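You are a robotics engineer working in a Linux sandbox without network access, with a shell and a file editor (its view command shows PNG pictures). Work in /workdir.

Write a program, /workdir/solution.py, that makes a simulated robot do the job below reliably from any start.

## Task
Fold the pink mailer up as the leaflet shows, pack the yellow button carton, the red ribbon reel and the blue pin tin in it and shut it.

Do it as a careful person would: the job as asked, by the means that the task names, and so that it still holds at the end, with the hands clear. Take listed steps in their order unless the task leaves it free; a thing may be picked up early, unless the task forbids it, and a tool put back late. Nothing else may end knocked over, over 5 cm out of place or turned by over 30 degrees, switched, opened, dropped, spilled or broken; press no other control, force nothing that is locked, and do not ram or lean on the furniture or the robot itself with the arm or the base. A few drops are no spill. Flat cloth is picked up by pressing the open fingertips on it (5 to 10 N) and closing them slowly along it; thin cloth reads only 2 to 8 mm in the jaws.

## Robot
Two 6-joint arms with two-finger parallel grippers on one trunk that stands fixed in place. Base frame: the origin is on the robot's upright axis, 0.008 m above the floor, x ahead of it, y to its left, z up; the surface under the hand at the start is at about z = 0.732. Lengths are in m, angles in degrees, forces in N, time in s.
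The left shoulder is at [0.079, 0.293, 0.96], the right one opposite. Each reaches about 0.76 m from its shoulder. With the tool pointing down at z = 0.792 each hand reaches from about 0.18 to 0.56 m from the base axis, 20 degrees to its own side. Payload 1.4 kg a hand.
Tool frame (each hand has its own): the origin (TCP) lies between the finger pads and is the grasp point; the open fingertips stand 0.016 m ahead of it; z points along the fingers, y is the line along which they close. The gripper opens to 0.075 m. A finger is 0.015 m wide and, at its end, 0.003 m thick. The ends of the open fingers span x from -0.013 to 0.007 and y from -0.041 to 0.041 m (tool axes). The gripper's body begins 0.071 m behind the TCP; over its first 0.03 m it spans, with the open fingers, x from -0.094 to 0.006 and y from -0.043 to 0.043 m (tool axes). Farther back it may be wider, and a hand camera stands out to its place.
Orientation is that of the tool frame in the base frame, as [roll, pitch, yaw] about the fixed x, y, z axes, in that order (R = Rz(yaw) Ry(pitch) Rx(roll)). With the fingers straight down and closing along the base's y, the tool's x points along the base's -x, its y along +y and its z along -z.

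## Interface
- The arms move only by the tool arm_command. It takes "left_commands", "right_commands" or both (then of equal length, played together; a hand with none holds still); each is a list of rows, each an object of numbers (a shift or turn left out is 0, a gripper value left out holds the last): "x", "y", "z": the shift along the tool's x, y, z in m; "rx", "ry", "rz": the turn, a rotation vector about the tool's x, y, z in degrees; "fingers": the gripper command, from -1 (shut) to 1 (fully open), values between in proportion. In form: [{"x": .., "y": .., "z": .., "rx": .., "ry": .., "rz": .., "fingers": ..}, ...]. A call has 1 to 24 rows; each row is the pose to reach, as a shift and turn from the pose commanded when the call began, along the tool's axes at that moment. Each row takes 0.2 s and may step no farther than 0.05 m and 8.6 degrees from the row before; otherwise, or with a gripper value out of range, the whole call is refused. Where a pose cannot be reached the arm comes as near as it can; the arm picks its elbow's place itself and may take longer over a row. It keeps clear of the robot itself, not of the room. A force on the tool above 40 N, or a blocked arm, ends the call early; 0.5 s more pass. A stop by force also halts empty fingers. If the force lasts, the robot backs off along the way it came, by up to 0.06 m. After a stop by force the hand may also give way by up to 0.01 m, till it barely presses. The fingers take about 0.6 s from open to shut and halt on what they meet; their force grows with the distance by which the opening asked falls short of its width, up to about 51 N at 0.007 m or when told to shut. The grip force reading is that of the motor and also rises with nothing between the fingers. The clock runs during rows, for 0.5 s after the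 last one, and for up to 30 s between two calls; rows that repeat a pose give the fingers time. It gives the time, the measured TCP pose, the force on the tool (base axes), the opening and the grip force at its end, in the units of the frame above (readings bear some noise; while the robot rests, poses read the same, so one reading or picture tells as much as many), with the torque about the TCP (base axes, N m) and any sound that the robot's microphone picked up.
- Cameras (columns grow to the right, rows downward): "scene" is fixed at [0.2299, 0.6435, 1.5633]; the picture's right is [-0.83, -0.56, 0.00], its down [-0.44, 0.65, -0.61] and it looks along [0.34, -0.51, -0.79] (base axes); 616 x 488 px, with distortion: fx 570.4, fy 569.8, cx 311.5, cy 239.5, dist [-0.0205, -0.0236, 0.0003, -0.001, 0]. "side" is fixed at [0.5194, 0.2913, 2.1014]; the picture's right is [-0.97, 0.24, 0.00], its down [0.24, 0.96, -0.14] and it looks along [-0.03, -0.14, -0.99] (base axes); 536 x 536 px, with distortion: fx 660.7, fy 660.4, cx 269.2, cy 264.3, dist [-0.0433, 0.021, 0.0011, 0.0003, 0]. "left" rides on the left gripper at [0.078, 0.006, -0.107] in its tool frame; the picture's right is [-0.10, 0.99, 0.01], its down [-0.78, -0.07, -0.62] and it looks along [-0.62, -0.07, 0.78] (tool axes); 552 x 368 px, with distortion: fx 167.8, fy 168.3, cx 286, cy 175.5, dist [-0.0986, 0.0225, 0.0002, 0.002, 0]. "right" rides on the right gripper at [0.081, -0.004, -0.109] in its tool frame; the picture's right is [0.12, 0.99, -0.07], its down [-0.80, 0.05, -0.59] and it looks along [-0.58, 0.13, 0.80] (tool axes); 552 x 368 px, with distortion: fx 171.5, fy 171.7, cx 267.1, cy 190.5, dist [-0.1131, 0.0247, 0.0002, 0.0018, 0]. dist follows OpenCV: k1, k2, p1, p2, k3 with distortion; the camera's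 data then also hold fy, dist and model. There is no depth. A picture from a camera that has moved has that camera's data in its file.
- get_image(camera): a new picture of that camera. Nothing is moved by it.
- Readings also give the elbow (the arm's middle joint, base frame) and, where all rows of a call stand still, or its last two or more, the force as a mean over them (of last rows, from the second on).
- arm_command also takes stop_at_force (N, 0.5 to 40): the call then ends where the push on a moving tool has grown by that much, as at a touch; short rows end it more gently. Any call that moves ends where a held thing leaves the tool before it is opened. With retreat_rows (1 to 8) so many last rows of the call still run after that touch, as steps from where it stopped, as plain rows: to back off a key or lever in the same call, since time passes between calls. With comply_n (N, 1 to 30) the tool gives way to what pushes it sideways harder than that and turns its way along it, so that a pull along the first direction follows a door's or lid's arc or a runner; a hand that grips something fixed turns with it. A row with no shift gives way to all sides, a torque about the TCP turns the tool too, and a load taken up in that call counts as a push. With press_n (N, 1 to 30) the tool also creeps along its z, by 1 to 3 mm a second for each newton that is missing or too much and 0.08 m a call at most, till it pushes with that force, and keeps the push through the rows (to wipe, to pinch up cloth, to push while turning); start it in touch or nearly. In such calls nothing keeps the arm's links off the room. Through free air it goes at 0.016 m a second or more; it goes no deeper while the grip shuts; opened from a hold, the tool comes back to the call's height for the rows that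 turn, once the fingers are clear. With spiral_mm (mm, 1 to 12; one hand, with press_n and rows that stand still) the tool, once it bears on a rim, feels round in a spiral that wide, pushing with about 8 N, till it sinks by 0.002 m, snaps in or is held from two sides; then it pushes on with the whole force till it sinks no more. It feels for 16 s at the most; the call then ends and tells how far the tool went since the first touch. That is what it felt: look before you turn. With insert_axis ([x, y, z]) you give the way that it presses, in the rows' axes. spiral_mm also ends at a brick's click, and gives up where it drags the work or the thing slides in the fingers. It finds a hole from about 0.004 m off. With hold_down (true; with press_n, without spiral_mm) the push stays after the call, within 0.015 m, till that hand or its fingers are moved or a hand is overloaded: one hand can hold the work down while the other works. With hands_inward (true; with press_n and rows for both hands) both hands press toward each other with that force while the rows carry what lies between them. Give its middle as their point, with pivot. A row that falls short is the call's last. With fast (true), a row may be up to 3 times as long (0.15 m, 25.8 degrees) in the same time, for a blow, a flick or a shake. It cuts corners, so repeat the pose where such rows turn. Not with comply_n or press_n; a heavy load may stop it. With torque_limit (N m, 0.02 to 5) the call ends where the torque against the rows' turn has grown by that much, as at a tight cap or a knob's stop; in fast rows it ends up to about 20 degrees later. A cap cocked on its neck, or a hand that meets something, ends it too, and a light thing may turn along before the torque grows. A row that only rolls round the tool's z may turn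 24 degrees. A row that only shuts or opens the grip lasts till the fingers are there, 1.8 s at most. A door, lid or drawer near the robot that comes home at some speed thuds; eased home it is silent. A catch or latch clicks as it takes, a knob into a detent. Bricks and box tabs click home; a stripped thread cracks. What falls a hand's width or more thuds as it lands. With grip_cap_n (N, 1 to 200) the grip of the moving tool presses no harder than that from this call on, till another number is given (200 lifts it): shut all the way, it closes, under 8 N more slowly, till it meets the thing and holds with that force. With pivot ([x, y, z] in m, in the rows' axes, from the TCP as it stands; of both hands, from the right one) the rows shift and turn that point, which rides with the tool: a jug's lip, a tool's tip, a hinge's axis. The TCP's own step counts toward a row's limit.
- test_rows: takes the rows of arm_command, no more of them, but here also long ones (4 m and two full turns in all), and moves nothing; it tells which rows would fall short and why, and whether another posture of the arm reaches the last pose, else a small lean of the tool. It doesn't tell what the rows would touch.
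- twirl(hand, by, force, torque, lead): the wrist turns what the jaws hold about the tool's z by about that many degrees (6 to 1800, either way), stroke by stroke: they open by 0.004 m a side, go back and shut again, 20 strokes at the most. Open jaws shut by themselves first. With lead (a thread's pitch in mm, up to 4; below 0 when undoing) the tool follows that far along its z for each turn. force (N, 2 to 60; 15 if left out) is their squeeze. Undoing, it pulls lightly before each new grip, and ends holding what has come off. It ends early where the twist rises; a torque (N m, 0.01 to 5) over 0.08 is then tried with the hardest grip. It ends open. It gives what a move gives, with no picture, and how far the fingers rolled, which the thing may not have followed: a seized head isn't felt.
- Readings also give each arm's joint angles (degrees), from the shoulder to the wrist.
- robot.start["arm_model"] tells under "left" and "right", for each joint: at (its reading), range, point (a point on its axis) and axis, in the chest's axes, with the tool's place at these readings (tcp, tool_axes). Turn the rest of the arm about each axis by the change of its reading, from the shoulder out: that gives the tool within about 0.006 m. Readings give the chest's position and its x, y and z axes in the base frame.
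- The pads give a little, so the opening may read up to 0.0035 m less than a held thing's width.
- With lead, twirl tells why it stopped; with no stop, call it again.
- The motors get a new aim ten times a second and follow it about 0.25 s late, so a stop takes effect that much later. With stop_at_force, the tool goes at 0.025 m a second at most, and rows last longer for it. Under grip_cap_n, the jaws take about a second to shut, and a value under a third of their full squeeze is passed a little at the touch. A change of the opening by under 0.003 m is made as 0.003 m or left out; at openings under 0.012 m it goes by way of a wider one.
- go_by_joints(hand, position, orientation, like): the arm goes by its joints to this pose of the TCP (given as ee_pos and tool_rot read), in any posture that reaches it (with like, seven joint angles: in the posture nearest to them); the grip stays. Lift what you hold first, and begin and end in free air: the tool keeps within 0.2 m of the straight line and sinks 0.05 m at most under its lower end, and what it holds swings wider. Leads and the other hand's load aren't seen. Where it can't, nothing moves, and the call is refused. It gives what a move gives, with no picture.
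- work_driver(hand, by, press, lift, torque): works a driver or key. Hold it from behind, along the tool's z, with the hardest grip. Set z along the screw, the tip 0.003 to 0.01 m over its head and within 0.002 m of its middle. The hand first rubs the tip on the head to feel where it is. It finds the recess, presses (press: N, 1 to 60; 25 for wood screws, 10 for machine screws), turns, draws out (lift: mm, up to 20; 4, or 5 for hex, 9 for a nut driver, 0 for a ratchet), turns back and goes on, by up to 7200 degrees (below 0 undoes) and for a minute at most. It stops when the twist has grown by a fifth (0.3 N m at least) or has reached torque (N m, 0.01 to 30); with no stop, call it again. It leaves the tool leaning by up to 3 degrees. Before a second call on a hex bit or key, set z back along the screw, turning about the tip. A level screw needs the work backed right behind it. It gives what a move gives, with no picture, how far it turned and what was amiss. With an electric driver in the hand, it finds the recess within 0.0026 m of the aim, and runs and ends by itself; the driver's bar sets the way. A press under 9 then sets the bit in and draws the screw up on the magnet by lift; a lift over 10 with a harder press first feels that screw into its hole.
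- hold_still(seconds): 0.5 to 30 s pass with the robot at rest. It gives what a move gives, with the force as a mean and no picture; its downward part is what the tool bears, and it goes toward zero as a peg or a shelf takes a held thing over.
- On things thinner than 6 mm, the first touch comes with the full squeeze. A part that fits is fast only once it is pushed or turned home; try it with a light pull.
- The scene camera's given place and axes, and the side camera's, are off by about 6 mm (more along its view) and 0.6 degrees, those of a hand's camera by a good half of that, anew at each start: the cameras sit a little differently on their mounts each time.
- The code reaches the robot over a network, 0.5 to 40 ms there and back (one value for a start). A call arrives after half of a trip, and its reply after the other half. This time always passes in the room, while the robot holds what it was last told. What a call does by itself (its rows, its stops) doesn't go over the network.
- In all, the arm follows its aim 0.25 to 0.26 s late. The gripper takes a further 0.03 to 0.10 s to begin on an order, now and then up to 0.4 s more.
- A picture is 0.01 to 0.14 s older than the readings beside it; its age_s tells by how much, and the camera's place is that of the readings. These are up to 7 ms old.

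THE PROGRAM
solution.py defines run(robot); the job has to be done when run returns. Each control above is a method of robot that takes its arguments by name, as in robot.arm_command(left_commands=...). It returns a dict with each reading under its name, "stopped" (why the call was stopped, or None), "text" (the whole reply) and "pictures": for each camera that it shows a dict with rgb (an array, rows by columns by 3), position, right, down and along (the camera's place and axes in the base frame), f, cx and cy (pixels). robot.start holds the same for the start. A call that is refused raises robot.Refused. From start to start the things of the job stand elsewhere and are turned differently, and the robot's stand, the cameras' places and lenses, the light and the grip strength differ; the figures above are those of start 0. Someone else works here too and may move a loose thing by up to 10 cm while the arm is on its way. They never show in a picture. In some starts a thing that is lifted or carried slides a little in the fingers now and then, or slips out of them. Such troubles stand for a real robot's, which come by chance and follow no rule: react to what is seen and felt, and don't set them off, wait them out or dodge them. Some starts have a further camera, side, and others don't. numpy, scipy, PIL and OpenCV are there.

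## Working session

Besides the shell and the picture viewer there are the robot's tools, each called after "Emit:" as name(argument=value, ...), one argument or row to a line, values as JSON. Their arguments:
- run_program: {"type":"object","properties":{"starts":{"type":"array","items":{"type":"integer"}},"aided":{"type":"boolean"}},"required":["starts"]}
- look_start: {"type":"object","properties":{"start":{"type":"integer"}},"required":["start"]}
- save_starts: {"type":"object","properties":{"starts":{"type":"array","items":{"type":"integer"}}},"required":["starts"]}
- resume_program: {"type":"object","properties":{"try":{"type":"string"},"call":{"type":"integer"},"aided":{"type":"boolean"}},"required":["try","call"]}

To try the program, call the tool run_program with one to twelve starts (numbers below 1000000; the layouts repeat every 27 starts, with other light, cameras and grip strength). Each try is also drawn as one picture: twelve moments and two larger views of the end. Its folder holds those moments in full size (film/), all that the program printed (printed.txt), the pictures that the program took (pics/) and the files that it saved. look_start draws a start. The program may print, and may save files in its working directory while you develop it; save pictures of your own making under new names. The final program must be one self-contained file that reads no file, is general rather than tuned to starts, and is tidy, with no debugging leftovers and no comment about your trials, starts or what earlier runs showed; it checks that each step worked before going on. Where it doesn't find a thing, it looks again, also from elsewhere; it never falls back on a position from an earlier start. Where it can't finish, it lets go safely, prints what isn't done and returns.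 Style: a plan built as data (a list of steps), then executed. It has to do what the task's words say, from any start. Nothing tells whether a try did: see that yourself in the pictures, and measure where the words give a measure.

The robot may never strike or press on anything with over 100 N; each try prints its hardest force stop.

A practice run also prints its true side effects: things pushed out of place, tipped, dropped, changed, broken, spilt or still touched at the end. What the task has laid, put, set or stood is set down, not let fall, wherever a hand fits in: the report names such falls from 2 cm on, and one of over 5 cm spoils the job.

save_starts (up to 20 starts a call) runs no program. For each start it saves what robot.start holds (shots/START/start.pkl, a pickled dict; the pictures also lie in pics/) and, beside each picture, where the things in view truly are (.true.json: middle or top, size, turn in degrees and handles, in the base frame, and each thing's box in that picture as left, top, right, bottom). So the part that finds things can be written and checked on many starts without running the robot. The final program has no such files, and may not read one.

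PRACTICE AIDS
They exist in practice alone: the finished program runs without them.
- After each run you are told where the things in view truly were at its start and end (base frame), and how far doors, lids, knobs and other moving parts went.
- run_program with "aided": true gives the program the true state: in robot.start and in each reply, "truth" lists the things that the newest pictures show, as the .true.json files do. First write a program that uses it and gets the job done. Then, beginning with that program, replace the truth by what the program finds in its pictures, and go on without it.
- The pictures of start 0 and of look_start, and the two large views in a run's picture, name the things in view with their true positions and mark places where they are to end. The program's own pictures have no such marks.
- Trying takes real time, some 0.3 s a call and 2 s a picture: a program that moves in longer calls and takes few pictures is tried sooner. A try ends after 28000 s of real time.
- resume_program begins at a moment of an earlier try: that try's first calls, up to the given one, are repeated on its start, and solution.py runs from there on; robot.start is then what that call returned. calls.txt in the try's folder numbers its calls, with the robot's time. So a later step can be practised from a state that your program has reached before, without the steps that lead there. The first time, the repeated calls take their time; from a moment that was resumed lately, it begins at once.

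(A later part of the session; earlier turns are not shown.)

Emit:
run_program(
  starts=[5,6,15,3,8,23],
  aided=true,
)

```text
start 5: the program ran to its end; ended at 561 s after 518 calls; force stops 0; side effects: notions mailer front is still touched; picture: runs/105_start5/film.png
truly, at the start (base frame, m): pink mailer middle [0.387, 0.133, 0.736], turned -100.0 degrees; yellow button carton middle [0.31, -0.183, 0.751], turned -65.0 degrees; pink mailer inside top [0.391, 0.132, 0.737], turned -100.0 degrees; red ribbon reel middle [0.465, -0.143, 0.752], turned 70.0 degrees; blue pin tin middle [0.367, -0.157, 0.75], turned 99.0 degrees; pink mailer front wall middle [0.299, 0.149, 0.736], turned to 0.0 degrees (shut 90.0, open 0.0); pink mailer right front ear middle [0.279, 0.035, 0.736], turned to -0.0 degrees (shut 90.0, open 0.0); pink mailer right outer wall middle [0.365, 0.01, 0.736], turned to -0.0 degrees (shut 90.0, open 0.0); pink mailer left front ear middle [0.321, 0.264, 0.736], turned to -0.0 degrees (shut 90.0, open 0.0); pink mailer right wall top middle [0.359, -0.024, 0.736], turned to 0.0 degrees (shut 90.0, open 0.0); pink mailer back wall middle [0.477, 0.117, 0.736], turned to -0.0 degrees (shut 90.0, open 0.0); pink mailer left outer wall middle [0.41, 0.256, 0.736], turned to -0.0 degrees (shut 90.0, open 0.0); notions board middle [0.382, -0.157, 0.739], turned 110.0 degrees; pink mailer right inner wall middle [0.353, -0.058, 0.736], turned to 0.0 degrees (shut 90.0, open 0.0); pink mailer right back ear middle [0.454, 0.003, 0.736], turned to 0.0 degrees (shut 90.0, open 0.0); pink mailer left wall top middle [0.416, 0.29, 0.736], turned to 0.0 degrees (shut 90.0, open 0.0)
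truly, at the end (base frame, m): pink mailer middle [0.383, 0.166, 0.736], turned -88.0 degrees; yellow button carton middle [0.31, -0.183, 0.751], turned -65.0 degrees; pink mailer inside top [0.387, 0.166, 0.737], turned -88.0 degrees; red ribbon reel middle [0.465, -0.143, 0.752], turned 70.0 degrees; blue pin tin middle [0.367, -0.157, 0.75], turned 99.0 degrees; pink mailer front wall middle [0.324, 0.164, 0.767], turned to 89.4 degrees (shut 90.0, open 0.0); pink mailer left front ear middle [0.347, 0.257, 0.766], turned to 86.2 degrees (shut 90.0, open 0.0); pink mailer left outer wall middle [0.379, 0.291, 0.736], turned to 0.6 degrees (shut 90.0, open 0.0); pink mailer left back ear middle [0.419, 0.261, 0.77], turned to 83.1 degrees (shut 90.0, open 0.0); pink mailer right wall top middle [0.387, 0.034, 0.789], turned to 40.9 degrees (shut 90.0, open 0.0); pink mailer right inner wall middle [0.386, 0.064, 0.8], turned to 72.3 degrees (shut 90.0, open 0.0); pink mailer right lid wing middle [0.468, 0.064, 0.855], turned to 0.2 degrees (shut 90.0, open 0.0); pink mailer back wall middle [0.448, 0.168, 0.767], turned to 79.1 degrees (shut 90.0, open 0.0); pink mailer left wall top middle [0.378, 0.326, 0.737], turned to 0.2 degrees (shut 90.0, open 0.0); pink mailer right front ear middle [0.353, 0.074, 0.766], turned to 86.4 degrees (shut 90.0, open 0.0); pink mailer right outer wall middle [0.387, 0.053, 0.761], turned to 51.8 degrees (shut 90.0, open 0.0)
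truly, parts that move: pink mailer front wall turns from 90 (shut) to 0 (open) degrees: 0 at the start, 0 to 139.5 on the way, 89.4 at the end; pink mailer right front ear turns from 90 (shut) to 0 (open) degrees: -0 at the start, -9.6 to 148.2 on the way, 86.4 at the end; pink mailer right outer wall turns from 90 (shut) to 0 (open) degrees: -0 at the start, -0 to 90.5 on the way, 51.8 at the end; pink mailer left front ear turns from 90 (shut) to 0 (open) degrees: -0 at the start, -9.6 to 148.9 on the way, 86.2 at the end; pink mailer right wall top turns from 90 (shut) to 0 (open) degrees: 0 at the start, -0.1 to 74.1 on the way, 40.9 at the end; pink mailer back wall turns from 90 (shut) to 0 (open) degrees: -0 at the start, -0 to 139.3 on the way, 79.1 at the end; pink mailer left outer wall turns from 90 (shut) to 0 (open) degrees: -0 at the start, -0 to 7.2 on the way, 0.6 at the end; pink mailer right inner wall turns from 90 (shut) to 0 (open) degrees: 0 at the start, 0 to 123.9 on the way, 72.3 at the end
roll the right wall over: the right outer crease stands at 52 degrees
roll the right wall over: the right outer crease stands at 52 degrees

start 6: the program ran to its end; ended at 926 s after 792 calls; force stops 0; side effects: none; picture: runs/105_start6/film.png
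truly, at the start (base frame, m): pink mailer middle [0.451, 0.136, 0.732], turned -73.0 degrees; yellow button carton middle [0.698, -0.179, 0.748], turned 75.0 degrees; pink mailer inside top [0.455, 0.137, 0.734], turned -73.0 degrees; red ribbon reel middle [0.535, -0.164, 0.748], turned 7.0 degrees; blue pin tin middle [0.607, -0.198, 0.747], turned -150.0 degrees; pink mailer front wall middle [0.365, 0.108, 0.732], turned to -0.0 degrees (shut 90.0, open 0.0); pink mailer right front ear middle [0.401, -0.002, 0.732], turned to -0.0 degrees (shut 90.0, open 0.0); pink mailer left front ear middle [0.331, 0.22, 0.732], turned to -0.0 degrees (shut 90.0, open 0.0); pink mailer right outer wall middle [0.488, 0.016, 0.732], turned to -0.0 degrees (shut 90.0, open 0.0); pink mailer left outer wall middle [0.413, 0.255, 0.732], turned to -0.0 degrees (shut 90.0, open 0.0); pink mailer right wall top middle [0.499, -0.017, 0.732], turned to 0.0 degrees (shut 90.0, open 0.0); pink mailer left wall top middle [0.403, 0.288, 0.732], turned to 0.0 degrees (shut 90.0, open 0.0); pink mailer back wall middle [0.537, 0.163, 0.732], turned to -0.0 degrees (shut 90.0, open 0.0); pink mailer right inner wall middle [0.509, -0.05, 0.732], turned to 0.0 degrees (shut 90.0, open 0.0); pink mailer left inner wall middle [0.392, 0.321, 0.732], turned to 0.0 degrees (shut 90.0, open 0.0); pink mailer right back ear middle [0.571, 0.052, 0.732], turned to 0.0 degrees (shut 90.0, open 0.0)
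truly, at the end (base frame, m): pink mailer right wall top middle [0.384, -0.092, 0.795], turned to 89.9 degrees (shut 90.0, open 0.0); pink mailer left wall top middle [0.395, 0.088, 0.795], turned to 92.6 degrees (shut 90.0, open 0.0); pink mailer right outer wall middle [0.384, -0.095, 0.764], turned to 89.6 degrees (shut 90.0, open 0.0); pink mailer right lid wing middle [0.386, -0.083, 0.77], turned to 91.2 degrees (shut 90.0, open 0.0); pink mailer right inner wall middle [0.384, -0.088, 0.764], turned to 89.5 degrees (shut 90.0, open 0.0); pink mailer left outer wall middle [0.395, 0.092, 0.764], turned to 89.6 degrees (shut 90.0, open 0.0); pink mailer left lid wing middle [0.395, 0.08, 0.77], turned to 90.4 degrees (shut 90.0, open 0.0); pink mailer left inner wall middle [0.395, 0.085, 0.764], turned to 86.8 degrees (shut 90.0, open 0.0); pink mailer lid middle [0.39, -0.002, 0.793], turned to 91.5 degrees (shut 90.0, open 0.0); pink mailer back wall middle [0.448, -0.005, 0.764], turned to 90.8 degrees (shut 90.0, open 0.0); pink mailer tuck flap middle [0.333, 0.002, 0.763], turned to 88.1 degrees (shut 90.0, open 0.0); pink mailer front wall middle [0.33, 0.002, 0.764], turned to 89.4 degrees (shut 90.0, open 0.0); notions board middle [0.609, -0.173, 0.735], turned -83.0 degrees; small yellow t-shirt middle [0.51, 0.618, 0.765], its own corners (two of the hem, then the upper outer ends) [[0.48, 0.603, 0.743], [0.506, 0.599, 0.736], [0.579, 0.54, 0.736], [0.471, 0.714, 0.736]], the middle of its top edge [0.552, 0.64, 0.736], 21% lying open; washing tub middle [0.509, 0.62, 0.772], turned -83.0 degrees
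truly, parts that move: pink mailer front wall turns from 90 (shut) to 0 (open) degrees: -0 at the start, -0 to 140.5 on the way, 89.4 at the end; pink mailer right front ear turns from 90 (shut) to 0 (open) degrees: -0 at the start, -11.7 to 149.6 on the way, 89.5 at the end; pink mailer left front ear turns from 90 (shut) to 0 (open) degrees: -0 at the start, -11.7 to 149.5 on the way, 89.5 at the end; pink mailer right outer wall turns from 90 (shut) to 0 (open) degrees: -0 at the start, -0 to 90.5 on the way, 89.6 at the end; pink mailer left outer wall turns from 90 (shut) to 0 (open) degrees: -0 at the start, -0 to 90.4 on the way, 89.6 at the end; pink mailer right wall top turns from 90 (shut) to 0 (open) degrees: 0 at the start, 0 to 91.2 on the way, 89.9 at the end; pink mailer left wall top turns from 90 (shut) to 0 (open) degrees: 0 at the start, 0 to 98 on the way, 92.6 at the end; pink mailer back wall turns from 90 (shut) to 0 (open) degrees: -0 at the start, -0 to 140.5 on the way, 90.8 at the end
pack the yellow button carton: the yellow button carton had to be moved first

start 15: the program ran to its end; ended at 322 s after 311 calls; force stops 1, the hardest at 62 N; side effects: tee tub was pushed out of place; picture: runs/105_start15/film.png
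truly, at the start (base frame, m): pink mailer middle [0.366, 0.208, 0.732], turned -79.0 degrees; yellow button carton middle [0.532, -0.127, 0.747], turned -68.0 degrees; pink mailer inside top [0.37, 0.209, 0.733], turned -79.0 degrees; red ribbon reel middle [0.347, -0.077, 0.747], turned -166.0 degrees; blue pin tin middle [0.413, -0.114, 0.747], turned 1.0 degrees; notions board middle [0.443, -0.107, 0.734], turned -100.0 degrees; pink mailer right inner wall middle [0.404, 0.017, 0.732], turned to 0.0 degrees (shut 90.0, open 0.0); pink mailer front wall middle [0.278, 0.19, 0.732], turned to 0.0 degrees (shut 90.0, open 0.0); pink mailer right front ear middle [0.301, 0.076, 0.732], turned to -0.0 degrees (shut 90.0, open 0.0); pink mailer right wall top middle [0.397, 0.051, 0.732], turned to 0.0 degrees (shut 90.0, open 0.0); pink mailer right outer wall middle [0.391, 0.085, 0.732], turned to -0.0 degrees (shut 90.0, open 0.0); pink mailer left front ear middle [0.256, 0.304, 0.732], turned to -0.0 degrees (shut 90.0, open 0.0); pink mailer back wall middle [0.455, 0.226, 0.732], turned to -0.0 degrees (shut 90.0, open 0.0); pink mailer left outer wall middle [0.342, 0.33, 0.732], turned to -0.0 degrees (shut 90.0, open 0.0); pink mailer right back ear middle [0.476, 0.111, 0.732], turned to 0.0 degrees (shut 90.0, open 0.0); pink mailer left wall top middle [0.335, 0.365, 0.732], turned to 0.0 degrees (shut 90.0, open 0.0)
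truly, at the end (base frame, m): pink mailer middle [0.37, 0.204, 0.732], turned -82.0 degrees; yellow button carton middle [0.532, -0.127, 0.747], turned -68.0 degrees; pink mailer inside top [0.374, 0.205, 0.733], turned -82.0 degrees; red ribbon reel middle [0.347, -0.077, 0.747], turned -166.0 degrees; blue pin tin middle [0.413, -0.114, 0.747], turned 1.0 degrees; pink mailer left lid wing middle [0.433, 0.32, 0.851], turned to 0.0 degrees (shut 90.0, open 0.0); pink mailer right lid wing middle [0.464, 0.112, 0.851], turned to 0.2 degrees (shut 90.0, open 0.0); pink mailer right inner wall middle [0.398, 0.012, 0.732], turned to -0.0 degrees (shut 90.0, open 0.0); pink mailer left inner wall middle [0.342, 0.397, 0.732], turned to -0.0 degrees (shut 90.0, open 0.0); pink mailer right wall top middle [0.393, 0.046, 0.732], turned to 0.3 degrees (shut 90.0, open 0.0); pink mailer right front ear middle [0.321, 0.08, 0.761], turned to -0.5 degrees (shut 90.0, open 0.0); pink mailer left wall top middle [0.347, 0.363, 0.732], turned to -0.0 degrees (shut 90.0, open 0.0); pink mailer right back ear middle [0.451, 0.099, 0.761], turned to -0.6 degrees (shut 90.0, open 0.0); pink mailer left front ear middle [0.287, 0.31, 0.761], turned to -0.5 degrees (shut 90.0, open 0.0); pink mailer left back ear middle [0.417, 0.329, 0.761], turned to -0.6 degrees (shut 90.0, open 0.0); pink mailer right outer wall middle [0.388, 0.081, 0.732], turned to 0.0 degrees (shut 90.0, open 0.0)
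truly, parts that move: pink mailer right inner wall turns from 90 (shut) to 0 (open) degrees: 0 at the start, 0 to 0 on the way, -0 at the end; pink mailer front wall turns from 90 (shut) to 0 (open) degrees: 0 at the start, 0 to 140.7 on the way, 75.3 at the end; pink mailer right front ear turns from 90 (shut) to 0 (open) degrees: -0 at the start, -12.1 to 0.2 on the way, -0.5 at the end; pink mailer right wall top turns from 90 (shut) to 0 (open) degrees: 0 at the start, 0 to 0.3 on the way, 0.3 at the end; pink mailer right outer wall turns from 90 (shut) to 0 (open) degrees: -0 at the start, -0 to 2.2 on the way, 0 at the end; pink mailer left front ear turns from 90 (shut) to 0 (open) degrees: -0 at the start, -12.1 to 1 on the way, -0.5 at the end; pink mailer back wall turns from 90 (shut) to 0 (open) degrees: -0 at the start, -0 to 140 on the way, 79.8 at the end; pink mailer left outer wall turns from 90 (shut) to 0 (open) degrees: -0 at the start, -0 to 0.1 on the way, 0 at the end
lift the front wall off the table: left hand out of reach, approached as far as the arm can
lift the front wall off the table: left hand out of reach, approached as far as the arm can
lift the front wall off the table: the front crease stands at 1 degrees
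lift the front wall off the table: the front crease stands at 0 degrees
fold the left back ear in: the left hand is caught on something
fold the left back ear in: the left hand is caught on something

start 3: the program ran to its end; ended at 541 s after 510 calls; force stops 0; side effects: none; picture: runs/105_start3/film.png
truly, at the start (base frame, m): pink mailer middle [0.313, 0.127, 0.736], turned -67.0 degrees; yellow button carton middle [0.428, -0.195, 0.751], turned 120.0 degrees; pink mailer inside top [0.316, 0.129, 0.737], turned -67.0 degrees; red ribbon reel middle [0.293, -0.126, 0.751], turned -140.0 degrees; blue pin tin middle [0.347, -0.159, 0.751], turned 20.0 degrees; notions board middle [0.359, -0.154, 0.739], turned -115.0 degrees; pink mailer front wall middle [0.229, 0.092, 0.736], turned to 0.0 degrees (shut 90.0, open 0.0); pink mailer back wall middle [0.396, 0.162, 0.736], turned to -0.0 degrees (shut 90.0, open 0.0); pink mailer left outer wall middle [0.265, 0.243, 0.736], turned to -0.0 degrees (shut 90.0, open 0.0); pink mailer left front ear middle [0.186, 0.2, 0.736], turned to -0.0 degrees (shut 90.0, open 0.0); pink mailer left back ear middle [0.35, 0.269, 0.736], turned to 0.0 degrees (shut 90.0, open 0.0); pink mailer left wall top middle [0.251, 0.275, 0.736], turned to 0.0 degrees (shut 90.0, open 0.0); pink mailer right outer wall middle [0.361, 0.012, 0.736], turned to -0.0 degrees (shut 90.0, open 0.0); pink mailer right inner wall middle [0.387, -0.052, 0.736], turned to 0.0 degrees (shut 90.0, open 0.0); pink mailer right front ear middle [0.275, -0.014, 0.736], turned to -0.0 degrees (shut 90.0, open 0.0); pink mailer right wall top middle [0.374, -0.02, 0.736], turned to 0.0 degrees (shut 90.0, open 0.0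)
truly, at the end (base frame, m): pink mailer middle [0.367, 0.164, 0.736], turned -86.0 degrees; yellow button carton middle [0.428, -0.195, 0.751], turned 120.0 degrees; pink mailer inside top [0.371, 0.165, 0.737], turned -86.0 degrees; red ribbon reel middle [0.293, -0.126, 0.751], turned -140.0 degrees; blue pin tin middle [0.347, -0.159, 0.751], turned 20.0 degrees; pink mailer left lid wing middle [0.423, 0.274, 0.857], turned to 0.1 degrees (shut 90.0, open 0.0); pink mailer right lid wing middle [0.439, 0.064, 0.857], turned to 0.2 degrees (shut 90.0, open 0.0); pink mailer right wall top middle [0.374, 0.074, 0.799], turned to 87.9 degrees (shut 90.0, open 0.0); pink mailer left inner wall middle [0.353, 0.358, 0.736], turned to 0.0 degrees (shut 90.0, open 0.0); pink mailer left wall top middle [0.355, 0.324, 0.736], turned to 0.4 degrees (shut 90.0, open 0.0); pink mailer left front ear middle [0.326, 0.259, 0.766], turned to 73.2 degrees (shut 90.0, open 0.0); pink mailer left back ear middle [0.395, 0.264, 0.767], turned to 74.0 degrees (shut 90.0, open 0.0); pink mailer right outer wall middle [0.375, 0.071, 0.768], turned to 89.6 degrees (shut 90.0, open 0.0); pink mailer left outer wall middle [0.358, 0.289, 0.736], turned to 0.1 degrees (shut 90.0, open 0.0); pink mailer right inner wall middle [0.374, 0.078, 0.768], turned to 91.5 degrees (shut 90.0, open 0.0); pink mailer right back ear middle [0.408, 0.077, 0.767], turned to 89.5 degrees (shut 90.0, open 0.0)
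truly, parts that move: pink mailer front wall turns from 90 (shut) to 0 (open) degrees: 0 at the start, 0 to 140.3 on the way, 89.3 at the end; pink mailer back wall turns from 90 (shut) to 0 (open) degrees: -0 at the start, -0 to 141.3 on the way, 88.1 at the end; pink mailer left outer wall turns from 90 (shut) to 0 (open) degrees: -0 at the start, -0 to 8.4 on the way, 0.1 at the end; pink mailer left front ear turns from 90 (shut) to 0 (open) degrees: -0 at the start, -11.3 to 151.4 on the way, 73.2 at the end; pink mailer left back ear turns from 90 (shut) to 0 (open) degrees: 0 at the start, -11 to 146.1 on the way, 74 at the end; pink mailer left wall top turns from 90 (shut) to 0 (open) degrees: 0 at the start, 0 to 0.4 on the way, 0.4 at the end; pink mailer right outer wall turns from 90 (shut) to 0 (open) degrees: -0 at the start, -0 to 90.5 on the way, 89.6 at the end; pink mailer right inner wall turns from 90 (shut) to 0 (open) degrees: 0 at the start, 0 to 123.3 on the way, 91.5 at the end
slide the blank within reach: the blank did not slide all the way
lift the front wall off the table: the front crease stands at 2 degrees
lock the right wall: right hand out of reach, approached as far as the arm can
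lock the right wall: the mailer has been moved

start 8: the program ran to its end; ended at 213 s after 203 calls; force stops 1, the hardest at 49 N; side effects: none; picture: runs/105_start8/film.png
truly, at the start (base frame, m): pink mailer middle [0.358, 0.214, 0.735], turned -111.0 degrees; yellow button carton middle [0.476, -0.058, 0.749], turned 56.0 degrees; pink mailer inside top [0.362, 0.212, 0.736], turned -111.0 degrees; red ribbon reel middle [0.314, -0.066, 0.75], turned 148.0 degrees; blue pin tin middle [0.384, -0.085, 0.749], turned 109.0 degrees; notions board middle [0.389, -0.067, 0.737], turned -87.0 degrees; pink mailer right inner wall middle [0.288, 0.033, 0.735], turned to 0.0 degrees (shut 90.0, open 0.0); pink mailer right front ear middle [0.233, 0.138, 0.735], turned to -0.0 degrees (shut 90.0, open 0.0); pink mailer front wall middle [0.274, 0.247, 0.735], turned to 0.0 degrees (shut 90.0, open 0.0); pink mailer right outer wall middle [0.313, 0.097, 0.735], turned to -0.0 degrees (shut 90.0, open 0.0); pink mailer right wall top middle [0.3, 0.065, 0.735], turned to 0.0 degrees (shut 90.0, open 0.0); pink mailer right back ear middle [0.399, 0.073, 0.735], turned to 0.0 degrees (shut 90.0, open 0.0); pink mailer back wall middle [0.443, 0.181, 0.735], turned to -0.0 degrees (shut 90.0, open 0.0); pink mailer left front ear middle [0.317, 0.355, 0.735], turned to -0.0 degrees (shut 90.0, open 0.0); pink mailer right lid wing middle [0.488, 0.05, 0.735], turned to 0.0 degrees (shut 90.0, open 0.0); pink mailer left outer wall middle [0.404, 0.33, 0.735], turned to -0.0 degrees (shut 90.0, open 0.0)
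truly, at the end (base frame, m): pink mailer middle [0.369, 0.236, 0.735], turned -95.0 degrees; yellow button carton middle [0.476, -0.058, 0.749], turned 56.0 degrees; pink mailer inside top [0.373, 0.236, 0.736], turned -95.0 degrees; red ribbon reel middle [0.314, -0.066, 0.75], turned 148.0 degrees; blue pin tin middle [0.384, -0.085, 0.749], turned 109.0 degrees; pink mailer right inner wall middle [0.35, 0.043, 0.735], turned to -0.0 degrees (shut 90.0, open 0.0); pink mailer right wall top middle [0.353, 0.077, 0.735], turned to 0.1 degrees (shut 90.0, open 0.0); pink mailer left inner wall middle [0.387, 0.429, 0.735], turned to -0.0 degrees (shut 90.0, open 0.0); pink mailer left wall top middle [0.384, 0.395, 0.735], turned to 0.0 degrees (shut 90.0, open 0.0); pink mailer right outer wall middle [0.357, 0.112, 0.735], turned to 0.0 degrees (shut 90.0, open 0.0); pink mailer left outer wall middle [0.38, 0.36, 0.735], turned to 0.0 degrees (shut 90.0, open 0.0); pink mailer right front ear middle [0.271, 0.129, 0.745], turned to 0.5 degrees (shut 90.0, open 0.0); notions board middle [0.389, -0.067, 0.737], turned -87.0 degrees; pink mailer left front ear middle [0.293, 0.36, 0.746], turned to 1.2 degrees (shut 90.0, open 0.0); pink mailer right back ear middle [0.446, 0.112, 0.735], turned to 0.0 degrees (shut 90.0, open 0.0); pink mailer left back ear middle [0.468, 0.343, 0.735], turned to 0.0 degrees (shut 90.0, open 0.0)
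truly, parts that move: pink mailer right inner wall turns from 90 (shut) to 0 (open) degrees: 0 at the start, 0 to 0 on the way, -0 at the end; pink mailer right front ear turns from 90 (shut) to 0 (open) degrees: -0 at the start, -0 to 0.5 on the way, 0.5 at the end; pink mailer front wall turns from 90 (shut) to 0 (open) degrees: 0 at the start, -0.4 to 41.8 on the way, 20.2 at the end; pink mailer right outer wall turns from 90 (shut) to 0 (open) degrees: -0 at the start, -0 to -0 on the way, 0 at the end; pink mailer right wall top turns from 90 (shut) to 0 (open) degrees: 0 at the start, 0 to 0.1 on the way, 0.1 at the end; pink mailer right back ear turns from 90 (shut) to 0 (open) degrees: 0 at the start, 0 to 0 on the way, 0 at the end; pink mailer back wall turns from 90 (shut) to 0 (open) degrees: -0 at the start, -0 to 0.1 on the way, 0 at the end; pink mailer left front ear turns from 90 (shut) to 0 (open) degrees: -0 at the start, -0 to 1.4 on the way, 1.2 at the end
slide the blank within reach: the blank did not slide all the way
lift the front wall off the table: left hand out of reach, approached as far as the arm can
lift the front wall off the table: left hand out of reach, approached as far as the arm can
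lift the front wall off the table: left hand out of reach, approached as far as the arm can
lift the front wall off the table: stopped in row 2 (left hand): the force on the tool passed its limit at 49 N (the readings are from after the stop); the commanded pose is now the measured one
fold the front wall up: right hand out of reach, approached as far as the arm can
fold the front wall up: the mailer has been moved

start 23: the program ran to its end; ended at 244 s after 243 calls; force stops 0; side effects: none; picture: runs/105_start23/film.png
truly, at the start (base frame, m): pink mailer middle [0.468, 0.202, 0.746], turned -60.0 degrees; yellow button carton middle [0.589, -0.066, 0.76], turned 69.0 degrees; pink mailer inside top [0.472, 0.204, 0.747], turned -60.0 degrees; red ribbon reel middle [0.389, -0.115, 0.762], turned 117.0 degrees; blue pin tin middle [0.493, -0.114, 0.761], turned -36.0 degrees; pink mailer left front ear middle [0.333, 0.258, 0.746], turned to -0.0 degrees (shut 90.0, open 0.0); pink mailer left outer wall middle [0.406, 0.31, 0.746], turned to -0.0 degrees (shut 90.0, open 0.0); pink mailer left wall top middle [0.388, 0.34, 0.746], turned to 0.0 degrees (shut 90.0, open 0.0); pink mailer front wall middle [0.39, 0.157, 0.746], turned to 0.0 degrees (shut 90.0, open 0.0); pink mailer left inner wall middle [0.371, 0.37, 0.746], turned to 0.0 degrees (shut 90.0, open 0.0); pink mailer left back ear middle [0.487, 0.347, 0.746], turned to 0.0 degrees (shut 90.0, open 0.0); pink mailer back wall middle [0.547, 0.248, 0.746], turned to -0.0 degrees (shut 90.0, open 0.0); pink mailer right front ear middle [0.449, 0.057, 0.746], turned to -0.0 degrees (shut 90.0, open 0.0); pink mailer right outer wall middle [0.531, 0.094, 0.746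], turned to -0.0 degrees (shut 90.0, open 0.0); pink mailer left lid wing middle [0.571, 0.384, 0.746], turned to 0.0 degrees (shut 90.0, open 0.0); pink mailer lid middle [0.624, 0.292, 0.746], turned to -0.0 degrees (shut 90.0, open 0.0)
truly, at the end (base frame, m): pink mailer middle [0.429, 0.332, 0.778], turned -52.0 degrees; yellow button carton middle [0.589, -0.066, 0.76], turned 69.0 degrees; pink mailer inside top [0.432, 0.335, 0.777], turned -52.0 degrees; red ribbon reel middle [0.389, -0.115, 0.762], turned 117.0 degrees; blue pin tin middle [0.493, -0.114, 0.761], turned -36.0 degrees; pink mailer left front ear middle [0.32, 0.393, 0.841], turned to -22.6 degrees (shut 90.0, open 0.0); pink mailer left outer wall middle [0.352, 0.431, 0.778], turned to 0.4 degrees (shut 90.0, open 0.0); pink mailer left wall top middle [0.331, 0.459, 0.778], turned to 0.1 degrees (shut 90.0, open 0.0); pink mailer front wall middle [0.398, 0.308, 0.839], turned to 77.3 degrees (shut 90.0, open 0.0); pink mailer left inner wall middle [0.31, 0.486, 0.778], turned to -0.0 degrees (shut 90.0, open 0.0); pink mailer left back ear middle [0.421, 0.473, 0.746], turned to 0.4 degrees (shut 90.0, open 0.0); notions board middle [0.496, -0.085, 0.749], turned -82.0 degrees; pink mailer back wall middle [0.493, 0.382, 0.746], turned to 32.0 degrees (shut 90.0, open 0.0); pink mailer right front ear middle [0.468, 0.216, 0.838], turned to -0.6 degrees (shut 90.0, open 0.0); pink mailer left lid wing middle [0.5, 0.52, 0.747], turned to 1.4 degrees (shut 90.0, open 0.0); pink mailer right inner wall middle [0.548, 0.179, 0.778], turned to -0.1 degrees (shut 90.0, open 0.0)
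truly, parts that move: pink mailer left front ear turns from 90 (shut) to 0 (open) degrees: -0 at the start, -50.2 to -0 on the way, -22.6 at the end; pink mailer left outer wall turns from 90 (shut) to 0 (open) degrees: -0 at the start, -0 to 0.4 on the way, 0.4 at the end; pink mailer left wall top turns from 90 (shut) to 0 (open) degrees: 0 at the start, 0 to 0.1 on the way, 0.1 at the end; pink mailer front wall turns from 90 (shut) to 0 (open) degrees: 0 at the start, 0 to 139.3 on the way, 77.3 at the end; pink mailer left inner wall turns from 90 (shut) to 0 (open) degrees: 0 at the start, 0 to 0 on the way, -0 at the end; pink mailer left back ear turns from 90 (shut) to 0 (open) degrees: 0 at the start, 0 to 0.4 on the way, 0.4 at the end; pink mailer back wall turns from 90 (shut) to 0 (open) degrees: -0 at the start, -0 to 68 on the way, 32 at the end; pink mailer right front ear turns from 90 (shut) to 0 (open) degrees: -0 at the start, -9.3 to -0 on the way, -0.6 at the end
slide the blank within reach: the blank did not slide all the way
fold the back wall up: the mailer is not in sight
fold the back wall up: the mailer is not in sight
```

```bash
cd /workdir && cat > lg.sh <<'E'
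#!/bin/bash
# lg.sh RUN: failures and the fold results in short
cd /workdir; for d in runs/$1*; do echo "== $d $(grep -E '\] .* ok' $d/log.txt | sed -E 's/^#[0-9]+ [0-9]+s \[([0-9]+)\].* ok [-0-9,]+/\1:/' | grep = | tr '\n' ' ')"; grep -E 'FAIL|EXTRA|CRASH|Error' $d/log.txt | grep -v "'heard': 'click" | sed 's/the \(left\|right\) hand is caught on something/caught/; s/Trouble//' | cut -c1-${2:-170}; done; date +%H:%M
E
chmod +x lg.sh; ./lg.sh 105
```

```text
== runs/105_start15 2: front=19 3: front=82 4: front=89 5: back=32 6: front=75 back=80 Lbear=-8 
#94 104s EXTRA {'left hand out of reach, approached as far as the arm can': "row 3 (row 3: the arm would meet the robot's body; short by 0.01 m and 2.0 degrees)"}
#94 104s [2] lift_front left FAIL ('left hand out of reach, approached as far as the arm can')['lift_front:63', 'go:132', 'play:54'] 363,217,11
#95 105s EXTRA {'left hand out of reach, approached as far as the arm can': "row 3 (row 3: the arm would meet the robot's body; short by 0.02 m and 5.0 degrees)"}
#96 106s EXTRA {'left hand out of reach, approached as far as the arm can': "row 1 (row 1: the arm would meet the robot's body; short by 0.013 m and 4.0 degrees)"}
#100 111s EXTRA {'left hand out of reach, approached as far as the arm can': "row 1 (row 1: the arm would meet the robot's body; short by 0.044 m and 9.0 degrees)"}
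#100 111s [2] lift_front left FAIL ('left hand out of reach, approached as far as the arm can')['lift_front:58', 'swing:156', 'play:54'] 363,217,11
#101 112s EXTRA {'stopped in row 2 (left hand)': 'the force on the tool passed its limit at 62 N (the readings are from after the stop); the commanded pose is now the mea
#122 134s [2] lift_front left FAIL the front crease stands at 1 degrees 371,220,10
#138 147s [2] lift_front left FAIL the front crease stands at 0 degrees 369,220,10
#288 294s [7] fold_ear left back FAIL ('caught')['fold_ear:151', 'follow:178'] 367,211,8 Lbear=-1
#307 313s [7] fold_ear left back FAIL ('caught')['fold_ear:151', 'follow:178'] 367,212,8
== runs/105_start23 2: front=20 3: front=81 4: front=89 5: front=93 back=31 
#99 108s [1] slide_blank  FAIL the blank did not slide all the way 445,208,14
#230 226s [6] fold_back left FAIL ('the mailer is not in sight')['hold:18', 'look:86'] 370,214,9 Lfear=-50 front=78 back=39
#239 236s [6] fold_back left FAIL ('the mailer is not in sight')['hold:21', 'check:93', 'look:86'] 370,214,9
== runs/105_start3 2: front=20 3: front=82 4: front=89 5: back=30 6: front=78 back=80 7: back=71 Lbear=74 8: front=71 back=65 Lfear=88 9: back=72 Rbear=85 10: Rfear=87 11: back=81 12: front=89 back=76 13: back=88 Router=90 Rinner=101 Rfear=90 Rtop=78 Rbear=90 
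#99 109s [1] slide_blank  FAIL the blank did not slide all the way 357,165,6
#131 135s [2] lift_front left FAIL the front crease stands at 2 degrees 364,161,1
#495 519s EXTRA {'right hand out of reach, approached as far as the arm can': 'row 1 (row 1: the arm would meet the other arm; short by 0.036 m and 5.0 degrees)'}
#495 519s [14] lock_side right FAIL ('right hand out of reach, approached as far as the arm can')['lock_side:256', 'go:132', 'play:54'] 388,157,6 Rinner=92 Rtop=89
#496 520s EXTRA {'right hand out of reach, approached as far as the arm can': 'row 1 (row 1: the arm would meet the other arm; short by 0.017 m and 2.0 degrees)'}
#506 532s [14] lock_side right FAIL ('the mailer has been moved')['hold:27', 'check:95'] 366,167,4
== runs/105_start5 2: front=19 3: front=81 4: front=89 5: back=31 6: front=78 back=79 7: back=71 Lbear=83 8: front=71 Lfear=86 back=67 9: back=72 Rbear=83 10: Rfear=86 11: back=79 12: front=90 back=73 
#456 487s [13] roll_side right FAIL the right outer crease stands at 52 degrees 378,168,2 Router=52 Rtop=39 back=79 Rinner=72
#475 508s EXTRA {'stopped in row 1 (right hand)': 'the held thing left the tool; the commanded pose is now the measured one'}
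#518 561s [13] roll_side right FAIL the right outer crease stands at 52 degrees 378,167,2
== runs/105_start6 2: front=16 3: front=82 4: front=89 5: back=30 6: front=80 back=80 7: back=72 Lbear=85 8: front=72 Lfear=87 9: Rbear=87 10: Rfear=87 11: back=80 12: front=89 back=76 13: Router=90 Rtop=78 back=88 Rinner=101 14: Rtop=90 Rinner=89 16: Louter=90 Ltop=92 Linner=87 Lbear=90 24: Rwing=92 25: Lwing=90 26: tuck=59 27: lid=92 tuck=88 
#435 461s EXTRA {'the right forearm leant on something, up to 5 N': ''}
#436 466s EXTRA {'the right forearm leant on something, up to 6 N': ''}
#561 604s [19] pack right FAIL the yellow button carton had to be moved first 400,15,0
== runs/105_start8 2: front=20 
#99 106s [1] slide_blank  FAIL the blank did not slide all the way 358,227,-8
#124 127s EXTRA {'left hand out of reach, approached as far as the arm can': "row 3 (row 3: the arm would meet the robot's body; short by 0.022 m and 4.0 degrees)"}
#124 127s [2] lift_front left FAIL ('left hand out of reach, approached as far as the arm can')['lift_front:63', 'go:132', 'play:54'] 353,226,-5
#125 128s EXTRA {'left hand out of reach, approached as far as the arm can': "row 3 (row 3: the arm would meet the robot's body; short by 0.024 m and 6.0 degrees)"}
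#126 129s EXTRA {'left hand out of reach, approached as far as the arm can': "row 1 (row 1: the arm would meet the robot's body; short by 0.018 m and 6.0 degrees)"}
#130 134s EXTRA {'left hand out of reach, approached as far as the arm can': "row 1 (row 1: the arm would meet the robot's body; short by 0.045 m and 10.0 degrees)"}
#130 134s [2] lift_front left FAIL ('left hand out of reach, approached as far as the arm can')['lift_front:58', 'swing:156', 'play:54'] 353,226,-5
#131 135s EXTRA {'left hand out of reach, approached as far as the arm can': "row 3 (row 3: the arm would meet the robot's body; short by 0.003 m and 1.0 degrees)", 'stop
#145 151s EXTRA {'left hand out of reach, approached as far as the arm can': "row 3 (row 3: the arm would meet the robot's body; short by 0.011 m and 2.0 degrees)"}
#145 151s [2] lift_front left FAIL ('left hand out of reach, approached as far as the arm can')['lift_front:63', 'go:132', 'play:54'] 362,226,-5
#146 153s EXTRA {'left hand out of reach, approached as far as the arm can': "row 3 (row 3: the arm would meet the robot's body; short by 0.023 m and 5.0 degrees)"}
#147 153s EXTRA {'left hand out of reach, approached as far as the arm can': "row 1 (row 1: the arm would meet the robot's body; short by 0.016 m and 6.0 degrees)"}
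#151 158s EXTRA {'left hand out of reach, approached as far as the arm can': "row 1 (row 1: the arm would meet the robot's body; short by 0.044 m and 10.0 degrees)", 'sto
#151 158s [2] lift_front left FAIL ('stopped in row 2 (left hand): the force on the tool passed its limit at 49 N (the readings are from after the stop); the commanded po
#188 195s EXTRA {'right hand out of reach, approached as far as the arm can': "row 4 (row 4: the arm would meet the robot's body; short by 0.01 m and 0.0 degrees)"}
#188 195s [3] fold_front right FAIL ('right hand out of reach, approached as far as the arm can')['fold_front:84', 'go:132', 'play:54'] 368,225,-5
#189 196s EXTRA {'right hand out of reach, approached as far as the arm can': "row 1 (row 1: the arm would meet the robot's body; short by 0.018 m and 2.0 degrees)"}
#199 205s [3] fold_front right FAIL ('the mailer has been moved')['hold:21', 'check:95'] 368,238,-6
20:41
```

```bash
cd /workdir; ls; wc -l src/*.py; cat solution.py; cat src/a_geometry.py src/b_arm.py
```

```text
callno.sh
dev
last.sh
lg.sh
logs.sh
mv.sh
pics
runs
shots
show.sh
solution.py
src
start0
tmp
   62 src/a_geometry.py
  142 src/b_arm.py
  113 src/c_mailer.py
  215 src/d_vision.py
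  205 src/e_hand.py
   95 src/f_job.py
  181 src/g_survey.py
  259 src/h_walls.py
  101 src/hooks.py
  197 src/i_packing.py
   98 src/j_lid.py
   89 src/z_plan.py
 1757 total
import sys; sys.path[:0]=['/workdir/src']
import hooks
def run(robot): hooks.main(robot,override=True,tries=2)
"""Folds the pink mailer, packs the carton, the reel and the tin in it and shuts it.

Lengths are in millimetres and angles in degrees. Hand poses are written in the mailer's own
frame: u toward the lid, v to the left, w up, from the middle of its base. They are given for
the left hand and mirrored for the right one.
"""
from contextlib import suppress
from dataclasses import dataclass, field, replace
from itertools import product

import cv2
import numpy as np
from numpy import interp
from numpy.linalg import norm
from scipy.spatial.transform import Rotation

X, Y, Z = np.eye(3)
HANDS = ('left', 'right')
OTHER = {'left': 'right', 'right': 'left'}


class Trouble(Exception):
    """A step did not go as it should."""


# ---------------------------------------------------------------- geometry

def unit(v):
    return v / (norm(v, axis=-1, keepdims=True) + 1e-12)


def dot(a, b):
    return (a * b).sum(-1)


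def cross(a, b):
    return a[..., [1, 2, 0]] * b[..., [2, 0, 1]] - a[..., [2, 0, 1]] * b[..., [1, 2, 0]]


def rotation(vector):
    return cv2.Rodrigues(np.radians(np.asarray(vector, float)))[0]


def rot(axis, angle):
    return rotation(axis * angle)


def turn(matrix):
    """The rotation vector of a matrix."""
    sine = (matrix - matrix.T)[[2, 0, 1], [1, 2, 0]] / 2
    return unit(sine) * np.degrees(np.arctan2(norm(sine), (np.trace(matrix) - 1) / 2))


def jacobian(function, x, step=1e-3):
    y = function(x)
    return y, np.stack([(function(x + step * e) - y) / step for e in np.eye(len(x))], -1)


def pose_of(picture):
    """A camera's axes and place as its own data give them."""
    left, _, right = np.linalg.svd(np.stack([picture[k] for k in ('right', 'down', 'along')], 1))
    return left @ right, 1000 * np.array(picture['position'])
from a_geometry import *


# ---------------------------------------------------------------- one arm

JOINTS = [0, 1, 3, 4, 5, 6]                            # the readings of the six joints that move
TIP = 16                                               # from the TCP to the fingertips
STIFFNESS = np.radians([80, 80, 80, 10, 10, 10])       # N m for each degree that a joint lags
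FRICTION = np.array([.48, .48, .5, 1.05, 1.05, .78])   # lag of a joint that bears nothing
BINDING = np.array([0, .135, .13, .22, .1, 0])         # more lag, for each N m that it bears
DROOP = np.array([0, .033, .027, .06, .2, 0])          # sag, for each N m that it bears
MASSES = np.array([1.3, .9, .46, .36, .6])
MIDDLE = np.array([380, 100, 820])

# How an arm differs from its readings: name -> (the likeliest values, their spread).
ERRORS = {
    'zeros': ([0] * 6, [1, 1, 1, 3, 3, 3]),
    'play': ([-.2, -.06, -.05, -.08, -.16, -.05], [.05] * 6),
    'shift': ([0] * 3, [20] * 3),
    'tilt': ([0, -.7, 0], [.5, .5, 1.5]),
    'links': ([0] * 7, [6, 2, 2, 2, 2, 2, 2]),
    'warp': ([0] * 9, [.01] * 9),
    'camera turn': ([0] * 3, [.4] * 3),
    'camera shift': ([0] * 3, [3, 3, 4])}


def tool_pose(reply, side):
    roll, pitch, yaw = reply[f'{side}_tool_rot']
    return 1000 * np.array(reply[f'{side}_ee_pos']), rot(Z, yaw) @ rot(Y, pitch) @ rot(X, roll)


class Arm:
    """Where the fingertips and the hand's camera are for given joint angles, and the reverse."""

    def __init__(self, start, side):
        model = {key: np.array(value) for key, value in start['arm_model'][side].items()}
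        chest, centre = np.array(start['chest axes']), np.array(start['chest position'])
        self.home, self.limits = model['at'][JOINTS], model['range'][JOINTS].T
        self.pivots = 1000 * (model['point'][JOINTS] @ chest + centre)
        self.spindles = unit(model['axis'][JOINTS] @ chest)
        self.skews = cross(np.eye(3), self.spindles[:, None])
        place, self.home_axes = tool_pose(start, side)
        self.home_tip = 1000 * (model['tcp'] @ chest + centre) + TIP * self.home_axes[:, 2]
        axes, eye = pose_of(start['pictures'][side])
        self.mount = self.home_axes.T @ axes, (eye - place) @ self.home_axes - TIP * Z
        self.errors = {name: np.array(likely, float) for name, (likely, _) in ERRORS.items()}

    def chain(self, angles):
        """Fingertips, tool axes, and the joints' pivots and spindles, as the robot reckons them."""
        swing = np.radians(angles - self.home)[:, None, None]
        turns = np.eye(3) + np.sin(swing) * self.skews + (1 - np.cos(swing)) * self.skews @ self.skews
        axes, shift, pivots, spindles = np.eye(3), 0, np.empty((6, 3)), np.empty((6, 3))
        for i in range(6):
            pivots[i], spindles[i] = axes @ self.pivots[i] + shift, axes @ self.spindles[i]
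            axes = axes @ turns[i]
            shift = pivots[i] - axes @ self.pivots[i]
        return axes @ self.home_tip + shift, axes @ self.home_axes, pivots, spindles

    def true(self, angles):
        """The same, with the fingertips and the tool axes where they truly are."""
        errors = self.errors
        tip, axes, pivots, spindles = self.chain(angles + errors['zeros'])
        links = np.vstack([unit(np.diff(pivots, axis=0)), spindles[[1, 4]]])
        tip, tilt = tip - MIDDLE, rotation(errors['tilt'])
        tip = tip + errors['links'] @ links + tip @ errors['warp'].reshape(3, 3)
        return tilt @ tip + MIDDLE + errors['shift'], tilt @ axes, pivots + errors['shift'], spindles

    def camera(self, angles):
        tip, axes, _, _ = self.true(angles)
        return (axes @ rotation(self.errors['camera turn']) @ self.mount[0],
                tip + axes @ (self.mount[1] + self.errors['camera shift']))

    def calibrate(self, sights):
        """Fits the errors to sights of (readings, way of running, camera axes and place, weights)."""
        likely, spread = (np.concatenate(part) for part in zip(*ERRORS.values()))
        ends = np.cumsum([len(values) for values in self.errors.values()])

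        def misses(x):
            self.errors = dict(zip(ERRORS, np.split(likely + spread * x, ends)))
            result = [x]
            for readings, running, axes, eye, weights in sights:
                own_axes, own_eye = self.camera(readings + self.errors['play'] * running)
                result.append(weights @ np.r_[turn(own_axes @ axes.T), own_eye - eye])
            return np.concatenate(result)

        x = (np.concatenate(list(self.errors.values())) - likely) / spread
        trust = 1
        for _ in range(3):
            miss, slope = jacobian(misses, x)
            x = x - np.linalg.solve(slope.T * trust @ slope, slope.T * trust @ miss)
            left = (misses(x)[len(x):].reshape(-1, 6) ** 2).mean(1)
            trust = np.r_[np.ones(len(x)), np.repeat(1 / (1 + left / 6), 6)]
        return np.sqrt(np.median(left))

    def solve(self, tip, axes, angles):
        """Joint angles for a pose, and the miss. At a joint's limit the hand's lean gives way."""
        low, high = self.limits[0] + (6, 6, 25, 6, 6, 6), self.limits[1] - 6
        angles = np.clip(angles, low, high)
        for _ in range(50):
            own_tip, own_axes, pivots, spindles = self.true(angles)
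            miss = np.r_[tip - own_tip, 20 * np.radians(turn(axes @ own_axes.T))]
            slope = np.hstack([cross(spindles, own_tip - pivots), 20 * spindles])
            for _ in range(3):
                damping = (1 + .1 * miss @ miss) * np.eye(6)
                step = np.degrees(np.linalg.solve(slope @ slope.T + damping, slope @ miss))
                stuck = (angles <= low) & (step < 0) | (angles >= high) & (step > 0)
                if not stuck.any():
                    break
                slope[stuck] = 0
            angles = np.clip(angles + step * 25 / max(abs(step).max(), 25), low, high)
            if abs(step).max() < .05:
                break
        return angles, norm(miss)

    def lead(self, angles, running):
        """How far the joints must be sent past their aim to make up for friction and weight."""
        _, axes, pivots, spindles = self.chain(angles)
        centres = np.vstack([(pivots[1:5] + pivots[2:]) / 2, pivots[5] + 40 * axes[:, 2]])
        levers = dot(cross(Z, centres - pivots[:, None]), spindles[:, None])
        borne = np.triu(levers, -1) @ MASSES * 9.81e-3
        return running * (FRICTION + BINDING * abs(borne) - self.errors['play']) - DROOP * borne

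    def rods(self, angles, gap):
        """The arm's shape, a rod to a row: start, end, radius. The first two are the camera."""
        tip, axes, pivots, spindles = self.true(angles)
        hand = [((0, 0, -138), (85, 0, -138), 6), ((88, 0, -135), (88, 0, -133), 22),
                ((-44, 0, -117), (-44, 0, -200), 31), ((-88, -37, -93), (-88, 37, -93), 6)]
        hand += [((x, -28, -104), (x, 28, -104), 20) for x in (-12, -44, -76)]
        hand += [((0, sign * (gap / 2 + 2), -3), (x, sign * (gap / 2 + y), -87), 3)
                 for sign in (-1, 1) for x, y in ((3, 3), (0, 15), (-20, 12), (-40, 9), (-60, 6))]
        wrist, elbow = pivots[4], pivots[2]
        arm = [(wrist - 40 * spindles[4], wrist + 30 * spindles[4], 35),
               (pivots[3], wrist + 20 * spindles[4], 33), (elbow, pivots[3], 35), (pivots[1], elbow, 48)]
        return np.array([(*tip + axes @ a, *tip + axes @ b, radius) for a, b, radius in hand]
                        + [(*a, *b, radius) for a, b, radius in arm])


def clearance(rods, balls):
    """The least distance between rods and balls (rows of centre and radius)."""
    offsets, span = balls[:, None, :3] - rods[:, :3], rods[:, 3:6] - rods[:, :3]
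    offsets -= np.clip(dot(offsets, span) / dot(span, span), 0, 1)[..., None] * span
    return (norm(offsets, axis=-1) - rods[:, 6] - balls[:, 3:]).min()
```

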